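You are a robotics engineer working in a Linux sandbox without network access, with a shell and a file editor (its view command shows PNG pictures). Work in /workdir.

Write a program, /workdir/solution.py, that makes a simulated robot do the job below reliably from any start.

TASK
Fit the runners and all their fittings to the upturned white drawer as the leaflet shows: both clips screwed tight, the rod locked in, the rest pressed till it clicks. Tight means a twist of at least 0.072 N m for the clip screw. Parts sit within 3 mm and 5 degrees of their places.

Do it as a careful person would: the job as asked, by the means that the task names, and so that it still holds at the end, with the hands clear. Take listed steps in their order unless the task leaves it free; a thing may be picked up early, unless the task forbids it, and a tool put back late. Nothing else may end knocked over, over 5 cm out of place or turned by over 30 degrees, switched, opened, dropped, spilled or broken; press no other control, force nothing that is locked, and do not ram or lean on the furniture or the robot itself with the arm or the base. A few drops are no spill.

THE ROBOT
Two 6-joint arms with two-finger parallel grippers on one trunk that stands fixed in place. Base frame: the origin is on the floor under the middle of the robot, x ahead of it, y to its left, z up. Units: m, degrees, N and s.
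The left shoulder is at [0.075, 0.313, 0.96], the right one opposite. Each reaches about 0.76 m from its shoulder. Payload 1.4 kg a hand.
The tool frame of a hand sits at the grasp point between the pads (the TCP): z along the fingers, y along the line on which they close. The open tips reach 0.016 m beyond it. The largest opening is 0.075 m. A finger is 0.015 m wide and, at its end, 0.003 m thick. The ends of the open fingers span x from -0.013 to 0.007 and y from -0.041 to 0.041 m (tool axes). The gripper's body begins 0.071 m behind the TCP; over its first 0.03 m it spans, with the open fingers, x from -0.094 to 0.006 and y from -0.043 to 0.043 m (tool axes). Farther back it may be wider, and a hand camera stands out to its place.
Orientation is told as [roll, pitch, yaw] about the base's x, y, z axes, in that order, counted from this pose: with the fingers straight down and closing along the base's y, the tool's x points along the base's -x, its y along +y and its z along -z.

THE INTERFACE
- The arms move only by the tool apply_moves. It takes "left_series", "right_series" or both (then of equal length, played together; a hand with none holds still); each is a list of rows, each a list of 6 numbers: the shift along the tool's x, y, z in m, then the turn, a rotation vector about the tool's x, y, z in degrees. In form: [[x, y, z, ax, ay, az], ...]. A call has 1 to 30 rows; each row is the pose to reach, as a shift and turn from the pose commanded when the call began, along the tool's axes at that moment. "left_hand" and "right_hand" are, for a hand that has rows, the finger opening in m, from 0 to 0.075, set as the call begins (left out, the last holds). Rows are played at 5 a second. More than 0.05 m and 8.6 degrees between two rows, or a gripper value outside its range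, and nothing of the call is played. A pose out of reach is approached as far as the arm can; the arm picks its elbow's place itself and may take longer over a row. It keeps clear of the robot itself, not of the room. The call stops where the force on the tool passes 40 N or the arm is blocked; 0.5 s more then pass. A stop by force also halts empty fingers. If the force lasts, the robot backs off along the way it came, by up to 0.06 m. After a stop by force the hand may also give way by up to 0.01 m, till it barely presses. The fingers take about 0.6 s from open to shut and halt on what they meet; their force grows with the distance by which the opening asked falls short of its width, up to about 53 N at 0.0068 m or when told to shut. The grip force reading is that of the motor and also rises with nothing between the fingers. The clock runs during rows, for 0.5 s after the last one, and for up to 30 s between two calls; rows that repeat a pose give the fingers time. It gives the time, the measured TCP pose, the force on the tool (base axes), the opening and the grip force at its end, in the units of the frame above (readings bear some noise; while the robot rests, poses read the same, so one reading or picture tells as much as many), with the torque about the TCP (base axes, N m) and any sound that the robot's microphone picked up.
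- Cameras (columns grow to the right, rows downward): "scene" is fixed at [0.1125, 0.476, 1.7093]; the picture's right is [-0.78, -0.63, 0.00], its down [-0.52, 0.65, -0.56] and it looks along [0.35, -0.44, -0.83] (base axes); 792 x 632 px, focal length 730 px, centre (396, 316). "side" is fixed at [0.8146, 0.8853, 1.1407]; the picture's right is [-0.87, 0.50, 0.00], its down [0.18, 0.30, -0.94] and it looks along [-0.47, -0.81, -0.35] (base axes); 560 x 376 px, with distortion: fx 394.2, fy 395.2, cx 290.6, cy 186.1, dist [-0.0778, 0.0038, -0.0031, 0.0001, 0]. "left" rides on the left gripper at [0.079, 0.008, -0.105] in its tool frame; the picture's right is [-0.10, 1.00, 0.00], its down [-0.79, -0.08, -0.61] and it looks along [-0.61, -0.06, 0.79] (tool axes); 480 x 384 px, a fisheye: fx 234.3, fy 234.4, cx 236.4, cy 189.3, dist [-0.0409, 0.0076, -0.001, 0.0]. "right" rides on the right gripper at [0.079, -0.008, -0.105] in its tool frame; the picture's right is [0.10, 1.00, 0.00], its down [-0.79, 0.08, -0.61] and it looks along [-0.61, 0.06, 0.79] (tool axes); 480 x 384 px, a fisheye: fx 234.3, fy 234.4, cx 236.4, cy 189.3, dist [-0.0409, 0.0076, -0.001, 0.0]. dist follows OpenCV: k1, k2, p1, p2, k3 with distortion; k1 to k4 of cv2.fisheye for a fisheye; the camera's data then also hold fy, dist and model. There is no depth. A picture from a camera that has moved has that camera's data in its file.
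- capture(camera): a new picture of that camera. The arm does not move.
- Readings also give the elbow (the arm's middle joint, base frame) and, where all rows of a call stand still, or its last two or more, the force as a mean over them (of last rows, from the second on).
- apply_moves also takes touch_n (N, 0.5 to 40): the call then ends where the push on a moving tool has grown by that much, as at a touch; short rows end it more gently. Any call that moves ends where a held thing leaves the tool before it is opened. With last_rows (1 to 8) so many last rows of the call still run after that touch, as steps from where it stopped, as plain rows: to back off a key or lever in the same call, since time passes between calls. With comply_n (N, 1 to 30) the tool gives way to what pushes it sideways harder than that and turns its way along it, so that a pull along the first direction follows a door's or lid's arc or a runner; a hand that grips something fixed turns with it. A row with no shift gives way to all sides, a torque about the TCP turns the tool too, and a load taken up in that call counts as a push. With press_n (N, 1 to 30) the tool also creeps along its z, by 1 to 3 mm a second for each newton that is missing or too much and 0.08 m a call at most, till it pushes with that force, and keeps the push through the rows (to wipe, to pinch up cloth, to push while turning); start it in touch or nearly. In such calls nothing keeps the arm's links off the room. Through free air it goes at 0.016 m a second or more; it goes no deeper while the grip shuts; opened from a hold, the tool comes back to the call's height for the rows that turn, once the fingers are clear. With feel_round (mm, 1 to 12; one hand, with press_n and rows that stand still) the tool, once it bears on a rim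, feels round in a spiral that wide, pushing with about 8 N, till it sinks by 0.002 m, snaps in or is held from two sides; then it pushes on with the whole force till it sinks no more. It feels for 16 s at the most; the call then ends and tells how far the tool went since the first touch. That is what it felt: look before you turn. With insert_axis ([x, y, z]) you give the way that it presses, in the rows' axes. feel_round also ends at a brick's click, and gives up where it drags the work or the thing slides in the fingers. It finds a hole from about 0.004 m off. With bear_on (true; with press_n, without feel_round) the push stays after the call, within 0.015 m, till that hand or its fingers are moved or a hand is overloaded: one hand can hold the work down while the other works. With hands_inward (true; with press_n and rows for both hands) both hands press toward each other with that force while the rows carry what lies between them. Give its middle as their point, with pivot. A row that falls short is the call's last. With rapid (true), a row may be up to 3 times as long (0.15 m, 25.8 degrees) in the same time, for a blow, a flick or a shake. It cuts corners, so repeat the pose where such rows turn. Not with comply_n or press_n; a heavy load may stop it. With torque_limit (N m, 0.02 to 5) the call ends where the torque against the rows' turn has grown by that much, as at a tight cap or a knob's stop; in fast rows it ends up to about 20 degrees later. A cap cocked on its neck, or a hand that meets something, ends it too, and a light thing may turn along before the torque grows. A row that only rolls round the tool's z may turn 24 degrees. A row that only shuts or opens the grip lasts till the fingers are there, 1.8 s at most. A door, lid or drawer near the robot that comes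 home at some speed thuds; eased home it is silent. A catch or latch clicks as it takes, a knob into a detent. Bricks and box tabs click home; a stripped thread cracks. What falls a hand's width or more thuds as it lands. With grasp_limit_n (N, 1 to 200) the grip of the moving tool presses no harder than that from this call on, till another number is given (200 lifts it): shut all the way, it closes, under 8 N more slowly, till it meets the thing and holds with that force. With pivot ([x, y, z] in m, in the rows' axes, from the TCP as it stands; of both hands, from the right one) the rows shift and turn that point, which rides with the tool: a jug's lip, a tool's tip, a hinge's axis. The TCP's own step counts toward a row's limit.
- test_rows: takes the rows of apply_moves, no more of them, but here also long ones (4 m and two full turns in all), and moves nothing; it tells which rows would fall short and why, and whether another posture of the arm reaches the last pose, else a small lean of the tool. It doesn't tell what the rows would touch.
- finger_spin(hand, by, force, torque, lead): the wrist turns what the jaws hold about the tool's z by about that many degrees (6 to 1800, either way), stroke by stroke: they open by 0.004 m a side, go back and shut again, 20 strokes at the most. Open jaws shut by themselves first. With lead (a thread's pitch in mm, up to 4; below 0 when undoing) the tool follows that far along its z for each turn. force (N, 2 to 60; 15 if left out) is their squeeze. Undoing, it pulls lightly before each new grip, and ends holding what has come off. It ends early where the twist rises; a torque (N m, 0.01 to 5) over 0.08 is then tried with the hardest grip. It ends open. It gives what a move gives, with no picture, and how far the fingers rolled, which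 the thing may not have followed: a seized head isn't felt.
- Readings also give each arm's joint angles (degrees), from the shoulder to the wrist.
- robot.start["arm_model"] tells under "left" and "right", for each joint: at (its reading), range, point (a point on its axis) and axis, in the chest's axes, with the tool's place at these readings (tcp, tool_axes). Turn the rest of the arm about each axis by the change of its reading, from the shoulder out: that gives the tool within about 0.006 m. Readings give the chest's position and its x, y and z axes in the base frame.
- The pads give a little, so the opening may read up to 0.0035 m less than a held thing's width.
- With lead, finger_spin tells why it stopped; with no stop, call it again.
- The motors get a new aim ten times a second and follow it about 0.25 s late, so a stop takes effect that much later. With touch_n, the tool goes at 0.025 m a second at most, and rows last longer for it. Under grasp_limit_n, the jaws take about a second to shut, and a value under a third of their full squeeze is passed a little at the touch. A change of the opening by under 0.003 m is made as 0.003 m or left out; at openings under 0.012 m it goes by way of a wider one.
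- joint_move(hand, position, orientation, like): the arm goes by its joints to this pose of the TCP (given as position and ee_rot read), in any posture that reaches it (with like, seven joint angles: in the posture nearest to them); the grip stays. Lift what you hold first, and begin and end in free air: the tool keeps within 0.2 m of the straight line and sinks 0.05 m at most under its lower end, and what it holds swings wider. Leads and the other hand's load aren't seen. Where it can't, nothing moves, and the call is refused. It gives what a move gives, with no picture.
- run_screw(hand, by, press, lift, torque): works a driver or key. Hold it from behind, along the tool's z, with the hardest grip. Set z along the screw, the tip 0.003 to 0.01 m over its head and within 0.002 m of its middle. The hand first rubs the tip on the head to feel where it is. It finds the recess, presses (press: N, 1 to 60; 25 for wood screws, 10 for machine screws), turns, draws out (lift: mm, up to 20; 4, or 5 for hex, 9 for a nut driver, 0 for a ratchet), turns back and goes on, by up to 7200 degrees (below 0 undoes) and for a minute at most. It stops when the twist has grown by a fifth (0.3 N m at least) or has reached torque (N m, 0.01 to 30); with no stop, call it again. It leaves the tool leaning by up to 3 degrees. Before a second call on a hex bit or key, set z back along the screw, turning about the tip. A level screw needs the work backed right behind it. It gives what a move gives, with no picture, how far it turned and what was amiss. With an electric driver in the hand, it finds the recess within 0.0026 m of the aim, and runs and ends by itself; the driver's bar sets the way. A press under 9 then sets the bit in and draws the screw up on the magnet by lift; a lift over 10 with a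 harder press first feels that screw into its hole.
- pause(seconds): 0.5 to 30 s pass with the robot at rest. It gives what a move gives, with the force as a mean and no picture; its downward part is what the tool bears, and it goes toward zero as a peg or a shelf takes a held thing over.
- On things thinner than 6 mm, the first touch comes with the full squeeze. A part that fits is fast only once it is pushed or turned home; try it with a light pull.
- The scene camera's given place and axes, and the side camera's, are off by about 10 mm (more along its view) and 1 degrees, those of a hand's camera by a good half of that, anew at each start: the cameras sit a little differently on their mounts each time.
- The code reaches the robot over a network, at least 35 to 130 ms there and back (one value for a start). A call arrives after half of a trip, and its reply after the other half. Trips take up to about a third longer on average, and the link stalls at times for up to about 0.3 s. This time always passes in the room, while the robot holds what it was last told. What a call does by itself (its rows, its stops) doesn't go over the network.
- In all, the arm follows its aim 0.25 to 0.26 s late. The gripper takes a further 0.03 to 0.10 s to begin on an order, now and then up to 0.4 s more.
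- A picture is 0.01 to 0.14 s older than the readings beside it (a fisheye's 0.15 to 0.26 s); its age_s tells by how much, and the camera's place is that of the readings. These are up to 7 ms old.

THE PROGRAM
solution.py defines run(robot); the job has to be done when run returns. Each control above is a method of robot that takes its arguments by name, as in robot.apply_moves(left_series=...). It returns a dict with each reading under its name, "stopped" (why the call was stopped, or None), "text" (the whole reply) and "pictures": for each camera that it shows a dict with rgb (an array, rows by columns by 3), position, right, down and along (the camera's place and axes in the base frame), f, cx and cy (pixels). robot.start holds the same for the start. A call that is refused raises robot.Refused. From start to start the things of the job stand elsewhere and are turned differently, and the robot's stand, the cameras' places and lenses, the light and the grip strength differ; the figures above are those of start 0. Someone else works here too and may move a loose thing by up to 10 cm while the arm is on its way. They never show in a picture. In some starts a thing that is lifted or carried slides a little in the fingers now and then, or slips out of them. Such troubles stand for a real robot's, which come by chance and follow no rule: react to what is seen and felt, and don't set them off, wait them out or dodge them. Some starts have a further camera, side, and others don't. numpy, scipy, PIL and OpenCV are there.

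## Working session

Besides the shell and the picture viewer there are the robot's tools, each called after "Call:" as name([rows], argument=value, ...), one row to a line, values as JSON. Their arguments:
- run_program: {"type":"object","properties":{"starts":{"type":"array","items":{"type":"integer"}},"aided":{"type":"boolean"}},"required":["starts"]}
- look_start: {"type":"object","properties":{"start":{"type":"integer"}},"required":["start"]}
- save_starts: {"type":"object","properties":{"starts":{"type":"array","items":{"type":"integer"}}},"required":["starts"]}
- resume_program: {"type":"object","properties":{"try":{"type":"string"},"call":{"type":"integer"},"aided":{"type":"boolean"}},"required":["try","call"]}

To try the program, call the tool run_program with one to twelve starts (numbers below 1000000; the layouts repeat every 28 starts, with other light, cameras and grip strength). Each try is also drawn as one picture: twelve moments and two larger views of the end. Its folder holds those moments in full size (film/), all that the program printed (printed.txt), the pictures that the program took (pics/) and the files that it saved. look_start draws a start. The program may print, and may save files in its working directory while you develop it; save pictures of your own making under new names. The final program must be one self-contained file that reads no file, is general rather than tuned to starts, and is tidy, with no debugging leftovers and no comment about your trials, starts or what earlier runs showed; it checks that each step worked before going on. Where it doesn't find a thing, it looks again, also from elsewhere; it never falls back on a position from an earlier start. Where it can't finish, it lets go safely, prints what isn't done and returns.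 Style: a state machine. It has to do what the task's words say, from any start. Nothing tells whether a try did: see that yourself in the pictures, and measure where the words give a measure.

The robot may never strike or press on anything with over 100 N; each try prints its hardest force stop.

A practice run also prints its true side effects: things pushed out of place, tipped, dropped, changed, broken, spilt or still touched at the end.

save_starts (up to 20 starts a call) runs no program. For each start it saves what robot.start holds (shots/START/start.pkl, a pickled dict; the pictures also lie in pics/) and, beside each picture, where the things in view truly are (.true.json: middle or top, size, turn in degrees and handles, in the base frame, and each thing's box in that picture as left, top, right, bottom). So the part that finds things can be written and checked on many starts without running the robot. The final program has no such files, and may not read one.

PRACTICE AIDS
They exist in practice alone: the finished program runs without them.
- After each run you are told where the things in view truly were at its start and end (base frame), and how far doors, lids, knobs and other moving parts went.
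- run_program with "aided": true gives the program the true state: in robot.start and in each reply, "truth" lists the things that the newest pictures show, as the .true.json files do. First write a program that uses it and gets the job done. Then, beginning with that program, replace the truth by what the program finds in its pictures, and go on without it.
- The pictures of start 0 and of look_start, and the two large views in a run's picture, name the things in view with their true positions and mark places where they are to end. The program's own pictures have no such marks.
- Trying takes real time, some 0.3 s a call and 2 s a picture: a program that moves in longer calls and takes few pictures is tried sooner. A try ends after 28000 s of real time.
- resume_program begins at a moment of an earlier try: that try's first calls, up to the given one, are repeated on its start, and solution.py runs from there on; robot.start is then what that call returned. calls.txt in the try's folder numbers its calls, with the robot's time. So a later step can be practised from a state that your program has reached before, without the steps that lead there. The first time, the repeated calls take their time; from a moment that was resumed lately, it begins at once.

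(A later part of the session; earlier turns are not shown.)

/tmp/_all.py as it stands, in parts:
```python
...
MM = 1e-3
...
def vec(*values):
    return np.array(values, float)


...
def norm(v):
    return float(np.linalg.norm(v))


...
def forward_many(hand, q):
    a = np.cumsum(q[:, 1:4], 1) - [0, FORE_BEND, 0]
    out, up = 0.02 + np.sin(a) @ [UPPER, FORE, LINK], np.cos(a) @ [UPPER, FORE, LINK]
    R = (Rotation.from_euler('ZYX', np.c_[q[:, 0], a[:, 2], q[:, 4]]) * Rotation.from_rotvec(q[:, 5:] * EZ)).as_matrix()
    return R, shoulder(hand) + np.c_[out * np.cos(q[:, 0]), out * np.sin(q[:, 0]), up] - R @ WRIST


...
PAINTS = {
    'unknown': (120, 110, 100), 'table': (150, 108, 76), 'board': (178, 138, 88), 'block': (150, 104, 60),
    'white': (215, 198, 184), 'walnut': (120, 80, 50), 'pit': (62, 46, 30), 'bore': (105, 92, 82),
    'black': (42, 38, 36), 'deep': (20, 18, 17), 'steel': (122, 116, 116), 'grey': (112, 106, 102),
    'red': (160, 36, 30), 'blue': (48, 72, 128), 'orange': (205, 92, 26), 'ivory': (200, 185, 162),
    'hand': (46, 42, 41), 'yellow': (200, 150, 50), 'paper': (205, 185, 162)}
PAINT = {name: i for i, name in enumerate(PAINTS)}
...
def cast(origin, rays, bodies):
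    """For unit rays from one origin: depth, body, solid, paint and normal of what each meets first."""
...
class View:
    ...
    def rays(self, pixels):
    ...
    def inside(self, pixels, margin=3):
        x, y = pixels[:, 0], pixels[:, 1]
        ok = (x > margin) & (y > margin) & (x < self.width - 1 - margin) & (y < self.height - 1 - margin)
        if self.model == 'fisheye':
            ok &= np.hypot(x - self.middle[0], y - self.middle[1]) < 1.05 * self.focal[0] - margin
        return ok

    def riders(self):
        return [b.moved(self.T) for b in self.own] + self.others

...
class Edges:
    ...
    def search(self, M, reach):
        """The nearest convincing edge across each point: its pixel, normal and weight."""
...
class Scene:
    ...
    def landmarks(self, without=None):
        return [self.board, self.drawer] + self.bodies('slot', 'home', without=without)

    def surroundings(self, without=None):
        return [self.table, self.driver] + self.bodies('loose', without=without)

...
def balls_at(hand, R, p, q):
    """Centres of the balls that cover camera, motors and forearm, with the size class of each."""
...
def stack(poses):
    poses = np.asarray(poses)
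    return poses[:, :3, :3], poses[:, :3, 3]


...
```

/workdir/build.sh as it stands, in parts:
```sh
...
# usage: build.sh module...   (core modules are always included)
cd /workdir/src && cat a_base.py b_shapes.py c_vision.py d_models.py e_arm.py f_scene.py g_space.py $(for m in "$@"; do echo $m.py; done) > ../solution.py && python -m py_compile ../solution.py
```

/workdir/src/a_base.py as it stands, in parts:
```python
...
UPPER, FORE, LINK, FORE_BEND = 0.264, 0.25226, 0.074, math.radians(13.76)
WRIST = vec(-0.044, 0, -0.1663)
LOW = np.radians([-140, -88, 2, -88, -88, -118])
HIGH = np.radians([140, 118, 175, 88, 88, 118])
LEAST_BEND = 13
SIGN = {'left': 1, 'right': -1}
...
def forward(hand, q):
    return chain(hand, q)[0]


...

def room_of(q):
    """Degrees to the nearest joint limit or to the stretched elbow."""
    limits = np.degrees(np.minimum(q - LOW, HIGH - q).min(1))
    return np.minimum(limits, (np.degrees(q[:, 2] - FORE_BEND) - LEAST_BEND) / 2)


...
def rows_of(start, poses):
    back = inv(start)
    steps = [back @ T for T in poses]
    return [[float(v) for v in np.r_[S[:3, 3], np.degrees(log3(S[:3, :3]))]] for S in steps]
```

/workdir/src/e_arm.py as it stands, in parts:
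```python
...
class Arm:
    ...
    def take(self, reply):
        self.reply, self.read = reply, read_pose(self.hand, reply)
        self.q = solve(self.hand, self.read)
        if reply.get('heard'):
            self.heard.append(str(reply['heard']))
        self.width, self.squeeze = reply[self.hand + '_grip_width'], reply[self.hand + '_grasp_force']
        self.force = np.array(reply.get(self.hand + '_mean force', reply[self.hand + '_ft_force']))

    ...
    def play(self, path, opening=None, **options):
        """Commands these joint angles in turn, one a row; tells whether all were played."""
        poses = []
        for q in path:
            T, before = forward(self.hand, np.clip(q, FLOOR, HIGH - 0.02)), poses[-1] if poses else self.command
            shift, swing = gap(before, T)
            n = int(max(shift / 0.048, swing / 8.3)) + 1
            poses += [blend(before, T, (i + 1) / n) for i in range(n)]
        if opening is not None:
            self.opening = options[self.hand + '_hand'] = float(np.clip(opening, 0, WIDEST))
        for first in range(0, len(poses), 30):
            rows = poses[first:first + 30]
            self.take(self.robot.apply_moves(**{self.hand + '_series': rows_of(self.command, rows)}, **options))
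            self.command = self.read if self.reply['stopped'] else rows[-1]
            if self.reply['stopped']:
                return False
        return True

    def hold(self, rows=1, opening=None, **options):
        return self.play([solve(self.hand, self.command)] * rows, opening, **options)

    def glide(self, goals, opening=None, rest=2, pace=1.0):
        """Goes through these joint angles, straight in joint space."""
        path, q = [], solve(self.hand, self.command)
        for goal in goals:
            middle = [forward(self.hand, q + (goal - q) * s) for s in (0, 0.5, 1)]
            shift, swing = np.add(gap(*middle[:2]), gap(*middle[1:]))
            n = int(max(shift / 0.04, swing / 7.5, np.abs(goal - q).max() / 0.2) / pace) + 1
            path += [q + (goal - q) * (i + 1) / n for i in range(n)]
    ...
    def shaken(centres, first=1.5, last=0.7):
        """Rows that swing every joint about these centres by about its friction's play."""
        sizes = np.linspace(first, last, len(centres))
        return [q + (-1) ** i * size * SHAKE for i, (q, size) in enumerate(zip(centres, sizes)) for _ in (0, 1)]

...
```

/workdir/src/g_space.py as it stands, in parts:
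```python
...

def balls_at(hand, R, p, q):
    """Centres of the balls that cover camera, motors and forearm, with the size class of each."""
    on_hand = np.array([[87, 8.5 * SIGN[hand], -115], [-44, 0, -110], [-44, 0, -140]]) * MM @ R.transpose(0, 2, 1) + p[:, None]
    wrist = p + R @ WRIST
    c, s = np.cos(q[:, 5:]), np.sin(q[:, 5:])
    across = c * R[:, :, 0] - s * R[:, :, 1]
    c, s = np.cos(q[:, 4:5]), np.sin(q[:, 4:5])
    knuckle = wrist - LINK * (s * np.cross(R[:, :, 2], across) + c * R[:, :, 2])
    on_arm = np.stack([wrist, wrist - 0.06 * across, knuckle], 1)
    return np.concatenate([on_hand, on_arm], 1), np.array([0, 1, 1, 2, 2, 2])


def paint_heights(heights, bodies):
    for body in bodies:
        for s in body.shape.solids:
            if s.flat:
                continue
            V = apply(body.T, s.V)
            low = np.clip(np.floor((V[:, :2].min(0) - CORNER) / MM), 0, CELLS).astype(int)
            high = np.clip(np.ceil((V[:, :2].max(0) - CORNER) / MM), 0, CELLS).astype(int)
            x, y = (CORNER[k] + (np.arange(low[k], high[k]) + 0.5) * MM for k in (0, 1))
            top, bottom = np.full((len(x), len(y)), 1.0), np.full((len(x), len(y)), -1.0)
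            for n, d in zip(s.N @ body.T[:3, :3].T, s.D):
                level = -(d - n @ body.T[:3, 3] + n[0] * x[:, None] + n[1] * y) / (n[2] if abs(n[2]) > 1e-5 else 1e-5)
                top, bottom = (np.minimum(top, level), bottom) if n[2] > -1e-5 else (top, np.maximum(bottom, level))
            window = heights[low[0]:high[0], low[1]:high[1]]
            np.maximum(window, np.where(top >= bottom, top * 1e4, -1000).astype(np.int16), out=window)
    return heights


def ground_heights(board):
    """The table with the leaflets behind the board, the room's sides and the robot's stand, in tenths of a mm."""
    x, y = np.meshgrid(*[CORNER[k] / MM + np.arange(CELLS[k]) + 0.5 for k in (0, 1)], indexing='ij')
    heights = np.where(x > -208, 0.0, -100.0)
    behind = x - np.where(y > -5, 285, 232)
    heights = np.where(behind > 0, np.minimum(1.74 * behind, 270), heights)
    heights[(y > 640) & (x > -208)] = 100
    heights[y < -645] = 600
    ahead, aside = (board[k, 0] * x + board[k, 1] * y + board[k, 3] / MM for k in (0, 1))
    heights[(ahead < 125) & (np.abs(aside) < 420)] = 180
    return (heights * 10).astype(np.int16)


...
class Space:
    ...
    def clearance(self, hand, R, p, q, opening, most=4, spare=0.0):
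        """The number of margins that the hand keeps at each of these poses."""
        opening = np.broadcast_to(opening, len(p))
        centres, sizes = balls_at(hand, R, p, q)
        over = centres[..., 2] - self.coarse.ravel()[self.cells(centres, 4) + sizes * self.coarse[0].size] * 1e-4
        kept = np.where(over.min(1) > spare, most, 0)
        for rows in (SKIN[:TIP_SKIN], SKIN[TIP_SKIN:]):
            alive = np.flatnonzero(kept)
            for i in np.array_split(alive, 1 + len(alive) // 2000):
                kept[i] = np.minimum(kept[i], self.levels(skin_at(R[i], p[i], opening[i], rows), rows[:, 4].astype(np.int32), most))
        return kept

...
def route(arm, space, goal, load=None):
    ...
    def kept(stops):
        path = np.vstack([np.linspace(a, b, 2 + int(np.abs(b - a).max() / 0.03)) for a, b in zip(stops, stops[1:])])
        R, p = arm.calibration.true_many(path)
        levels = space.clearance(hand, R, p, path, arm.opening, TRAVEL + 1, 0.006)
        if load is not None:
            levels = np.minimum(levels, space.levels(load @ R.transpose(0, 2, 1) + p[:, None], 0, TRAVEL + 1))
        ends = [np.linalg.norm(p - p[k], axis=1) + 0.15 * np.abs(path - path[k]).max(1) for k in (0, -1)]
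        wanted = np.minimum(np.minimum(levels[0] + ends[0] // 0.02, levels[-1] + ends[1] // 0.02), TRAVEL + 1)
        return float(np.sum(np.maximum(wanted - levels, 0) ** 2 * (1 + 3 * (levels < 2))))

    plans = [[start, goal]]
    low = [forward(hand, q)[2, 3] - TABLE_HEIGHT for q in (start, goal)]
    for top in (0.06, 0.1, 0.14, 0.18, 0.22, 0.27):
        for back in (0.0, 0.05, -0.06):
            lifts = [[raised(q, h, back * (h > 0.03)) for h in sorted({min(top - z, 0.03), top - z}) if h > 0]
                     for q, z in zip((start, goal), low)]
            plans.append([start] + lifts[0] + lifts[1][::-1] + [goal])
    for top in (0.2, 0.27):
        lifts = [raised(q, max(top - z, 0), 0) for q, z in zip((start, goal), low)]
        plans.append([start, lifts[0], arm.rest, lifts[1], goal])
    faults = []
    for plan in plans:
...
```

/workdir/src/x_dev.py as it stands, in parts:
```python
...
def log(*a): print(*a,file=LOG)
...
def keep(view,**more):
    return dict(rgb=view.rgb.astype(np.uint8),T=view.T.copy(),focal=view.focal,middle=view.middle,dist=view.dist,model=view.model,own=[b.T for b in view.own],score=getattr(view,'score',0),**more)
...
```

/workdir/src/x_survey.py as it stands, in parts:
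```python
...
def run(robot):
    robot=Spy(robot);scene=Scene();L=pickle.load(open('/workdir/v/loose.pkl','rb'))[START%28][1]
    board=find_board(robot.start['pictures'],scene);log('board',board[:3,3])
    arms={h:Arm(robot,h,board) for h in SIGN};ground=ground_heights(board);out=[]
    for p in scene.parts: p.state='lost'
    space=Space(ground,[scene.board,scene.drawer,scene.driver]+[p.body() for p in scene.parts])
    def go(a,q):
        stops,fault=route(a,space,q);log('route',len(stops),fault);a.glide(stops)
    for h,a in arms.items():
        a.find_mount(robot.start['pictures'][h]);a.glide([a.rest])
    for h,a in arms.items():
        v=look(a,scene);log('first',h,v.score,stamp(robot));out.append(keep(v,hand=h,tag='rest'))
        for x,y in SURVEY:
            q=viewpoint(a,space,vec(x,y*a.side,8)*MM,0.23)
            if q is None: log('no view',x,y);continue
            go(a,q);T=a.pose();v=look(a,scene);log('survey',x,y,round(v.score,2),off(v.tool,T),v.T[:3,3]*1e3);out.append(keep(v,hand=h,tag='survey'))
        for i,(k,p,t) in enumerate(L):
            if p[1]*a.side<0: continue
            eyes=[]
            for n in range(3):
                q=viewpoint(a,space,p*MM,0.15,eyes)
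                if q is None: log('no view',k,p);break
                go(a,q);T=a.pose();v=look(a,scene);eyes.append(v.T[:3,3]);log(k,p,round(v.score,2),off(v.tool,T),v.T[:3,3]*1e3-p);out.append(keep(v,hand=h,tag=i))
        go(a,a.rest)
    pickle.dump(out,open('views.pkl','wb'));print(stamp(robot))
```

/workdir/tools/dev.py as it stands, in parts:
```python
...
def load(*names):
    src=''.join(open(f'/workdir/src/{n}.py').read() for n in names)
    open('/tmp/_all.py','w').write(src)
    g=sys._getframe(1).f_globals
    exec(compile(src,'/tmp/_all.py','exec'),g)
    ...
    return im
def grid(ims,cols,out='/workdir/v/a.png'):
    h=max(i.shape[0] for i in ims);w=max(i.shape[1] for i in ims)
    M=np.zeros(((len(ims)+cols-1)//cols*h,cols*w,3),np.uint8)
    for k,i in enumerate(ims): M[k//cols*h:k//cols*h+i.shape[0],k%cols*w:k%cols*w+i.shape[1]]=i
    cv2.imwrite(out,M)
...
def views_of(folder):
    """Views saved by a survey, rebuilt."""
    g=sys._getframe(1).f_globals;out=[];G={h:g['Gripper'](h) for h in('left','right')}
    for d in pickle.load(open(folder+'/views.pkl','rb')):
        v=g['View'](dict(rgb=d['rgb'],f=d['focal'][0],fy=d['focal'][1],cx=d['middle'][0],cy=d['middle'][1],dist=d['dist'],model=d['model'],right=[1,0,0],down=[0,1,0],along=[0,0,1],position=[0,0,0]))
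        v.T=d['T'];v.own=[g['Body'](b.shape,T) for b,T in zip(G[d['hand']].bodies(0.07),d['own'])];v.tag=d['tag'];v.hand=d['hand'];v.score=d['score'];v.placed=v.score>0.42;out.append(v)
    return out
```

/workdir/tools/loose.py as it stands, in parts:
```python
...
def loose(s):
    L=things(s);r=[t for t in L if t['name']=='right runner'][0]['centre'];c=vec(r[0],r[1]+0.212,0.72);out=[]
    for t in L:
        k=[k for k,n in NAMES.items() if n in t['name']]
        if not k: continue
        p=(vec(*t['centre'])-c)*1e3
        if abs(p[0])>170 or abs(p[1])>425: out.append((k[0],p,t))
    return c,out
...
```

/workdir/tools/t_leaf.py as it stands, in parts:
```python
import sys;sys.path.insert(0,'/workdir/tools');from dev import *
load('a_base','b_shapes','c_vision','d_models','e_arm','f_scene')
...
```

```bash
cd /workdir; cat > /tmp/t.py <<'E'
import sys;sys.path.insert(0,'/workdir/tools');from dev import *
load('a_base','b_shapes','c_vision','d_models','e_arm','f_scene','g_space')
import re,collections
P=pickle.load(open('/workdir/runs/016_start196/probe.pkl','rb'))
free,bad=[],[]
for path,t in P:
    m=re.search(r'\(row (\d+): ([^;]*);',t)
    if not m: free+=list(path[8:]);continue
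    k=int(m.group(1))-1;free+=list(path[8:k-1])
    if 'body' in m.group(2): bad.append(path[k])
    else: print(m.group(2),np.degrees(path[k]).round())
free,bad=np.array(free),np.array(bad)
def pts(q):
    R,p=forward_many('left',q);c,s=balls_at('left',R,p,q);return np.concatenate([c,p[:,None],(p+R@vec(-.09,0,-.07))[:,None]],1)
F,B=pts(free),pts(bad)
import matplotlib;matplotlib.use('Agg');import matplotlib.pyplot as plt
fig,ax=plt.subplots(2,4,figsize=(17,8))
for k,(i,n) in enumerate(((0,'cam'),(3,'wrist'),(5,'knuckle'),(6,'tcp'))):
    for r,(a,b) in enumerate(((0,2),(0,1))):
        ax[r,k].plot(F[:,i,a],F[:,i,b],'.',ms=1);ax[r,k].plot(B[:,i,a],B[:,i,b],'r.');ax[r,k].set_title(n);ax[r,k].grid()
plt.tight_layout();plt.savefig('/workdir/v/a.png',dpi=80);print(len(free),len(bad))
pickle.dump((free,bad),open('/tmp/fb.pkl','wb'))
E
python /tmp/t.py
```

```text
joint 6 at its end (1 is at the shoulder) [ 98.  52.  90.  68.   1. -82.]Traceback (most recent call last):
  File "/tmp/t.py", line 16, in <module>
    import matplotlib;matplotlib.use('Agg');import matplotlib.pyplot as plt
    ^^^^^^^^^^^^^^^^^
ModuleNotFoundError: No module named 'matplotlib'
```

View /workdir/v/a.png

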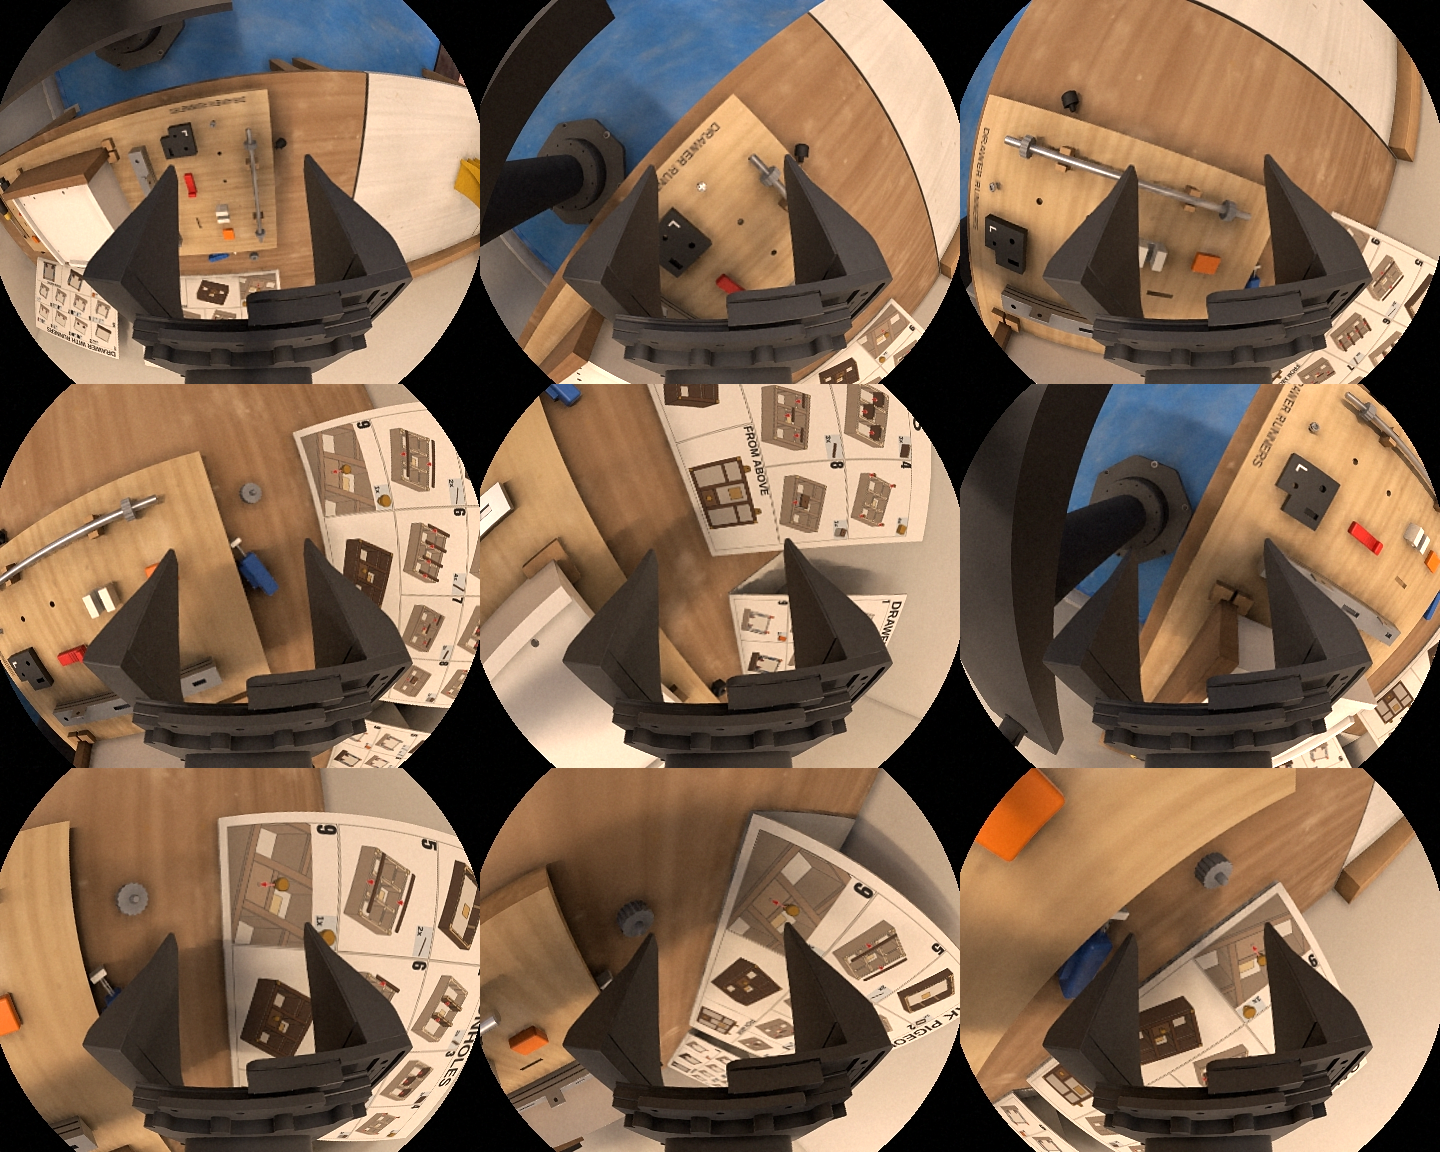

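```bash
cd /workdir; cat > /tmp/t.py <<'E'
import sys;sys.path.insert(0,'/workdir/tools');from dev import *
load('a_base','b_shapes','c_vision','d_models','e_arm','f_scene','g_space')
from scipy.optimize import least_squares
free,bad=pickle.load(open('/tmp/fb.pkl','rb'))
def pts(q):
    R,p=forward_many('left',q);c,s=balls_at('left',R,p,q)
    return np.concatenate([c]+[(p+R@(vec(*x)*MM))[:,None] for x in ((0,38,0),(0,-38,0),(-85,35,-75),(-85,-35,-75),(0,50,-70),(0,-50,-70),(40,0,-114))],1)
F,B=pts(free),pts(bad)
def dist(P,x):
    d=np.stack([P[...,0]-x[0],np.abs(P[...,1])-x[1],np.maximum(P[...,2]-x[2],x[3]-P[...,2])],-1)
    return np.linalg.norm(np.maximum(d,0),axis=-1)+np.minimum(d.max(-1),0)-x[4:]
def res(x):
    return np.r_[dist(B,x).min(1)+0.003,np.minimum(dist(F,x).min(1),0),0.02*(x-x0)]*1e3
x0=np.r_[0.125,0.42,0.9,0.86,0.03,0.04,0.04,0.05,0.05,0.05,0.01,0.01,0.01,0.01,0.01,0.01,0.02]
r=least_squares(res,x0,loss='soft_l1');x=r.x;print((x*1e3).round())
d=dist(B,x);print(np.percentile(d.min(1)*1e3,[0,10,50,80,90,95,100]).round(1),np.bincount(d.argmin(1)),np.percentile(dist(F,x).min(1)*1e3,[0,0.5,1,2,5]).round(1))
for i in np.argsort(-d.min(1))[:14]: print(np.degrees(bad[i]).round(),round(d[i].min()*1e3),d[i].argmin(),(B[i,0]*1e3).round(),(B[i,3]*1e3).round())
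E
python /tmp/t.py
```

```text
Traceback (most recent call last):
  File "/tmp/t.py", line 4, in <module>
    free,bad=pickle.load(open('/tmp/fb.pkl','rb'))
                         ~~~~^^^^^^^^^^^^^^^^^^^^
FileNotFoundError: [Errno 2] No such file or directory: '/tmp/fb.pkl'
```

```bash
cd /workdir; python - <<'E'
import pickle,re,numpy as np
P=pickle.load(open('/workdir/runs/016_start196/probe.pkl','rb'))
free,bad=[],[]
for path,t in P:
    m=re.search(r'\(row (\d+): ([^;]*);',t)
    if not m: free+=list(path[8:]);continue
    k=int(m.group(1))-1;free+=list(path[8:k-1])
    if 'body' in m.group(2): bad.append(path[k])
pickle.dump((np.array(free),np.array(bad)),open('/tmp/fb.pkl','wb'))
E
python /tmp/t.py
```

```text
[139. 419. 845. 805.  32.  40.  40.  51.  50.  81.  37.  36.  56.  45.  39.  29.  20.]
[-23.9  -9.   -2.7   3.5  11.1  36.7  97. ] [20  0  0  4  0  2 29 32  4  9  4  5] [-4.7  2.2  5.9 10.3 19.3]
[-51. -56. 137.  66.  -7. -18.] 97 6 [  37.  285. 1028.] [ 107.  242. 1142.]
[  5. -38. 135.  70.  13.   2.] 73 6 [  67.  302. 1044.] [ 182.  310. 1124.]
[-27. -23. 135.  70. -34. -17.] 65 7 [  92.  287. 1039.] [ 207.  225. 1093.]
[-86. -30. 139.  71.   0.  48.] 43 6 [ 167.  250. 1040.] [  70.  160. 1091.]
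[ 54. -16. 134.  71.  31.  17.] 39 6 [  78.  346. 1031.] [ 166.  446. 1076.]
[ 52. -15. 143.  44. -40. -17.] 39 7 [ 98. 364. 961.] [ 179.  451. 1037.]
[ 97. -47. 147.  79.  37.  63.] 34 6 [ -8. 322. 967.] [  50.  379. 1082.]
[-57. -12. 143.  71. -13.  57.] 26 7 [ 214.  289. 1035.] [ 149.  164. 1034.]
[-47. -20. 140.  69.   5.  51.] 26 7 [ 187.  313. 1014.] [ 169.  182. 1063.]
[-75. -15. 143.  68. -19.  21.] 17 7 [ 136.  282. 1044.] [ 100.  146. 1038.]
[-55.  29. 149. -57.  -8. -30.] 13 0 [177.  49. 781.] [223.  71. 912.]
[-57.  14. 131.  17.  11.  34.] 11 7 [236. 159. 883.] [222.  54. 976.]
[-55.  19. 127.  12. -33. -31.] 10 0 [179.  86. 859.] [242.  35. 974.]
[ 92. -38. 148.  60. -10. -75.] 9 6 [170. 396. 988.] [  56.  421. 1067.]
```

```bash
cd /workdir; python - <<'E'
s=open('/tmp/t.py').read()
s=s.replace("F,B=pts(free),pts(bad)","""keep=lambda q:q[q[:,1]>0.05]
free,bad=keep(free),keep(bad);print(len(free),len(bad))
F,B=pts(free),pts(bad)""")
s=s.replace("    return np.linalg.norm(np.maximum(d,0),axis=-1)+np.minimum(d.max(-1),0)-x[4:]","""    a=np.linalg.norm(np.maximum(d,0),axis=-1)+np.minimum(d.max(-1),0)
    b=np.linalg.norm(np.stack([P[...,0]-.06,P[...,1]-.3,np.maximum(0.85-P[...,2],0)],-1),axis=-1)-x[-1]
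    return np.minimum(a,b)-x[4:-1]""").replace("0.01,0.01,0.02]","0.01,0.01,0.02,0.05]").replace("0.02*(x-x0)","0.05*(x-x0)").replace("0.42,0.9,0.86","0.42,0.88,0.84")
open('/tmp/t.py','w').write(s)
E
python /tmp/t.py
```

```text
4043 90
[157. 427. 854. 793.  18.  37.  28.  32.  50.  58.  18.  17.  36.  25.  23.  12.   7.  51.]
[-22.5  -8.6  -3.    0.5   3.3   5.   16. ] [20  1  0  5  0  0 16 24  4  8  6  5  1] [-3.8  5.1  8.6 11.4 19.3]
[-100.    4.  126.   33.  -42.  -54.] 16 7 [-22.  75. 915.] [   8.   18. 1040.]
[ 99.  15. 135.  66.  32. -70.] 11 8 [ 157.  505. 1020.] [ 25. 514. 972.]
[-57.  14. 131.  17.  11.  34.] 11 11 [236. 159. 883.] [222.  54. 976.]
[-81.  21. 122.  22. -59.  47.] 8 9 [ 190.   86. 1013.] [109. -23. 976.]
[-55.  29. 149. -57.  -8. -30.] 6 0 [177.  49. 781.] [223.  71. 912.]
[-60.  19. 121.  41.  -9. -12.] 4 7 [140. 142. 936.] [215.  34. 986.]
[-55.  19. 127.  12. -33. -31.] 4 0 [179.  86. 859.] [242.  35. 974.]
[ 58.  22. 128.  63.  34.  13.] 4 6 [118. 398. 975.] [196. 515. 963.]
[ 58.  21. 138.  36.  27.  10.] 3 10 [109. 387. 904.] [187. 502. 929.]
[ 58.   7. 130.  70.   4.  32.] 3 6 [  55.  430. 1015.] [ 181.  493. 1016.]
[-61.  41. 135.   5. -40.  19.] 3 3 [194. 208. 839.] [192.  67. 844.]
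[  3.  39. 135.  42. -30. -69.] 2 10 [189. 230. 815.] [289. 313. 868.]
[-37.  22. 155. -37.  -9. -52.] 2 0 [177. 101. 800.] [251. 156. 906.]
[-53.  43. 118.  52. -17.  53.] 2 9 [291. 192. 904.] [238.  64. 880.]
```

```bash
cd /workdir; python - <<'E'
s=open('src/a_base.py').read()
s=s.replace('''def room_of(q):
    """Degrees to the nearest joint limit or to the stretched elbow."""
    limits = np.degrees(np.minimum(q - LOW, HIGH - q).min(1))
    return np.minimum(limits, (np.degrees(q[:, 2] - FORE_BEND) - LEAST_BEND) / 2)
''','''def balls_at(hand, R, p, q):
    """Centres of the balls that cover the camera, the hand's motor (two) and the wrist (three)."""
    on_hand = np.array([[87, 8.5 * SIGN[hand], -115], [-44, 0, -110], [-44, 0, -140]]) * MM @ R.transpose(0, 2, 1) + p[:, None]
    wrist = p + R @ WRIST
    across = np.cos(q[:, 5:]) * R[:, :, 0] - np.sin(q[:, 5:]) * R[:, :, 1]
    knuckle = wrist - LINK * (np.sin(q[:, 4:5]) * np.cross(R[:, :, 2], across) + np.cos(q[:, 4:5]) * R[:, :, 2])
    return np.concatenate([on_hand, np.stack([wrist, wrist - 0.06 * across, knuckle], 1)], 1)


def trunk_room(hand, q):
    """How far the arm stays outside the zone that the robot keeps free round its own trunk."""
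    R, p = forward_many(hand, q)
    corners = np.array([[x, side * y, z] for x, y, z in ((0, 38, 0), (-85, 35, -75), (0, 50, -70)) for side in (1, -1)]) * MM
    P = np.concatenate([balls_at(hand, R, p, q), corners @ R.transpose(0, 2, 1) + p[:, None]], 1)
    bar = np.stack([P[..., 0] - 0.157, np.abs(P[..., 1]) - 0.43, np.abs(P[..., 2] - 0.824) - 0.031], -1)
    bar = np.linalg.norm(np.maximum(bar, 0), axis=-1) + np.minimum(bar.max(-1), 0)
    column = np.hypot(np.hypot(P[..., 0] - 0.06, np.abs(P[..., 1]) - 0.3), np.maximum(0.85 - P[..., 2], 0)) - 0.055
    return (np.minimum(bar, column) - vec(21, 37, 30, 34, 50, 55, 20, 20, 33, 33, 22, 22) * MM).min(1)


def room_of(hand, q):
    """Degrees to the nearest joint limit, to the stretched elbow or, roughly, to the trunk."""
    room = np.minimum(np.degrees(np.minimum(q - LOW, HIGH - q).min(1)), (np.degrees(q[:, 2] - FORE_BEND) - LEAST_BEND) / 2)
    near = np.flatnonzero((room > -3) & (q[:, 2] > 1.5))
    if len(near):
        room[near] = np.minimum(room[near], trunk_room(hand, q[near]) / (2.5 * MM))
    return room
''')
open('src/a_base.py','w').write(s)
s=open('src/e_arm.py').read()
s=s.replace("room_of(q)","room_of(self.hand, q)")
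s=s.replace('''            if self.reply['stopped']:
                return False
        return True
''','''            if self.reply['stopped']:
                return False
            short = [str(v).split('(')[0] for k, v in self.reply.items() if 'out of reach' in k]
            if short and str(len(rows)) in short[0].replace(',', ' ').split():
                self.catch_up()
                return False
        return True

    def catch_up(self):
        """Finds the commanded pose again after a row fell short: shaken, the arm comes to rest on it."""
        rows = [forward(self.hand, q) for q in self.shaken([self.q] * 6) + [self.q]]
        self.take(self.robot.apply_moves(**{self.hand + '_series': rows_of(self.read, rows)}))
        self.command = self.read
''')
open('src/e_arm.py','w').write(s)
s=open('src/g_space.py').read()
a=s.index('def balls_at');b=s.index('def paint_heights')
s=s[:a]+s[b:]
s=s.replace("centres, sizes = balls_at(hand, R, p, q)","centres, sizes = balls_at(hand, R, p, q), np.array([0, 1, 1, 2, 2, 2])")
s=s.replace('''def ground_heights(board):
    """The table with the leaflets behind the board, the room's sides and the robot's stand, in tenths of a mm."""''','''def ground_heights():
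    """The table with the leaflets behind the board and the room's sides, in tenths of a mm."""''')
s=s.replace('''    ahead, aside = (board[k, 0] * x + board[k, 1] * y + board[k, 3] / MM for k in (0, 1))
    heights[(ahead < 125) & (np.abs(aside) < 420)] = 180
''','')
s=s.replace("        return float(np.sum(np.maximum(wanted - levels, 0) ** 2 * (1 + 3 * (levels < 2))))","""        room = room_of(hand, path)
        cramped = np.maximum(min(room[0], room[-1], 2.0) - 0.5 - room, 0).sum()
        return float(np.sum(np.maximum(wanted - levels, 0) ** 2 * (1 + 3 * (levels < 2))) + cramped)""")
s=s.replace("for back in (0.0, 0.05, -0.06):","for back in (0.0, 0.05, -0.06, -0.12):")
open('src/g_space.py','w').write(s)
s=open('src/x_survey.py').read().replace("ground_heights(board)","ground_heights()");open('src/x_survey.py','w').write(s)
E
cat > /tmp/t.py <<'E'
import sys;sys.path.insert(0,'/workdir/tools');from dev import *
load('a_base','b_shapes','c_vision','d_models','e_arm','f_scene','g_space')
free,bad=pickle.load(open('/tmp/fb.pkl','rb'));print(np.percentile(room_of('left',bad[bad[:,1]>0.05]),[50,80,90,95,100]),(room_of('left',free)<0).mean())
LL=pickle.load(open('/workdir/v/loose.pkl','rb'));scene=Scene();names=list(PAINTS);D={n:[] for n in names};G=[]
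gx,gy=np.meshgrid(np.arange(4,480,3),np.arange(4,384,3));px=np.c_[gx.ravel(),gy.ravel()].astype(float)
for s in range(196,208):
    L=LL[s%28][1]
    for p in scene.parts: p.state='lost' if any(k==p.kind.name and c[1]*p.side>0 for k,c,t in L) else 'slot'
    for v in views_of(f'/workdir/runs/015_start{s}'):
        if not v.placed or v.tag!='survey': continue
        t0=time.time();d,w,pt,paint,n=cast(v.T[:3,3],v.rays(px),scene.landmarks()+scene.surroundings()+v.riders());t1=time.time()-t0
        P=v.T[:3,3]+v.rays(px)*np.minimum(d,9)[:,None];paint[~v.inside(px)|(P[:,0]>0.225)]=0
        M=paint.reshape(gx.shape).astype(np.uint8);core=(cv2.erode(M,np.ones((3,3)))==cv2.dilate(M,np.ones((3,3)))).ravel()
        c=np.log(cv2.GaussianBlur(v.rgb,(0,0),0.8)[gy.ravel(),gx.ravel()]+3)
        b=core&(paint==PAINT['board'])&(n[:,2]>0.9)
        if b.sum()<50: continue
        g=np.median(c[b]-c[b][:,1:2],0)+np.percentile(c[b][:,1],60);G.append(g);c=c-g
        for i,k in enumerate(names): D[k].append(c[core&(paint==i)])
G=np.array(G);print(t1,np.exp(np.percentile(G,[0,50,100],axis=0)).round())
for k in names[1:]:
    c=np.vstack(D[k])
    if len(c): print(k.ljust(7),len(c),'G',np.percentile(c[:,1],[2,15,50,85,98]).round(2),'R-G',np.percentile(c[:,0]-c[:,1],[2,15,50,85,98]).round(2),'B-G',np.percentile(c[:,2]-c[:,1],[2,15,50,85,98]).round(2))
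E
OMP_NUM_THREADS=1 python /tmp/t.py
```

```text
[-2.3292 -1.0338  0.2063  0.6666  4.9316] 0.014135789248233027
0.009287834167480469 [[ 99.  74.  47.]
 [155. 115.  78.]
 [222. 166. 113.]]
table   280914 G [-1.11 -0.62 -0.26 -0.05  0.09] R-G [-0.56  0.03  0.06  0.08  0.1 ] B-G [-0.08 -0.03 -0.    0.03  0.64]
board   280050 G [-0.76 -0.35 -0.05  0.11  0.26] R-G [-0.03 -0.02  0.    0.02  0.04] B-G [-0.05 -0.02  0.    0.02  0.06]
block   1987 G [-1.56 -0.97 -0.58 -0.26 -0.  ] R-G [0.   0.05 0.07 0.11 0.19] B-G [-0.31 -0.15 -0.06 -0.02  0.03]
white   79316 G [-0.44 -0.14  0.27  0.63  0.8 ] R-G [-0.19 -0.16 -0.13 -0.08 -0.06] B-G [0.14 0.17 0.24 0.27 0.3 ]
walnut  17776 G [-1.54 -1.16 -0.95 -0.42 -0.13] R-G [0.05 0.09 0.12 0.16 0.19] B-G [-0.25 -0.13 -0.07 -0.01  0.05]
pit     3 G [-0.35 -0.35 -0.35 -0.33 -0.33] R-G [0.06 0.06 0.06 0.06 0.07] B-G [-0.07 -0.07 -0.06 -0.06 -0.05]
black   12467 G [-1.72 -1.36 -1.02 -0.6   0.15] R-G [-0.17 -0.14 -0.11 -0.06  0.04] B-G [-0.26  0.13  0.23  0.27  0.3 ]
deep    1 G [0.12 0.12 0.12 0.12 0.12] R-G [-0.16 -0.16 -0.16 -0.16 -0.16] B-G [0.29 0.29 0.29 0.29 0.29]
steel   14877 G [-1.04 -0.65 -0.12  0.32  0.53] R-G [-0.2  -0.18 -0.15 -0.04 -0.  ] B-G [0.03 0.11 0.28 0.32 0.35]
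grey    696 G [-0.7  -0.43 -0.2   0.    0.15] R-G [-0.18 -0.16 -0.15 -0.14 -0.12] B-G [0.23 0.27 0.28 0.3  0.31]
red     925 G [-1.88 -1.43 -1.07 -0.64 -0.21] R-G [0.01 0.67 0.98 1.14 1.44] B-G [-0.15  0.01  0.14  0.24  0.27]
blue    1555 G [-1.53 -1.16 -0.52 -0.26 -0.04] R-G [-0.7  -0.64 -0.55 -0.39 -0.15] B-G [0.35 0.66 0.77 0.82 0.84]
orange  1077 G [-0.97 -0.55 -0.24  0.01  0.16] R-G [-0.02  0.01  0.41  0.48  0.5 ] B-G [-0.99 -0.75 -0.46 -0.02  0.03]
ivory   494 G [-0.91 -0.51  0.    0.43  0.48] R-G [-0.29 -0.15 -0.13 -0.08 -0.01] B-G [0.06 0.16 0.21 0.24 0.28]
hand    354278 G [-1.96 -1.4  -1.07 -0.81 -0.46] R-G [-0.17 -0.14 -0.11 -0.06  0.01] B-G [0.05 0.15 0.22 0.27 0.32]
yellow  1593 G [-0.67 -0.31 -0.08  0.18  0.4 ] R-G [-0.03 -0.01  0.01  0.03  0.06] B-G [-0.78 -0.62 -0.5  -0.18 -0.01]
```

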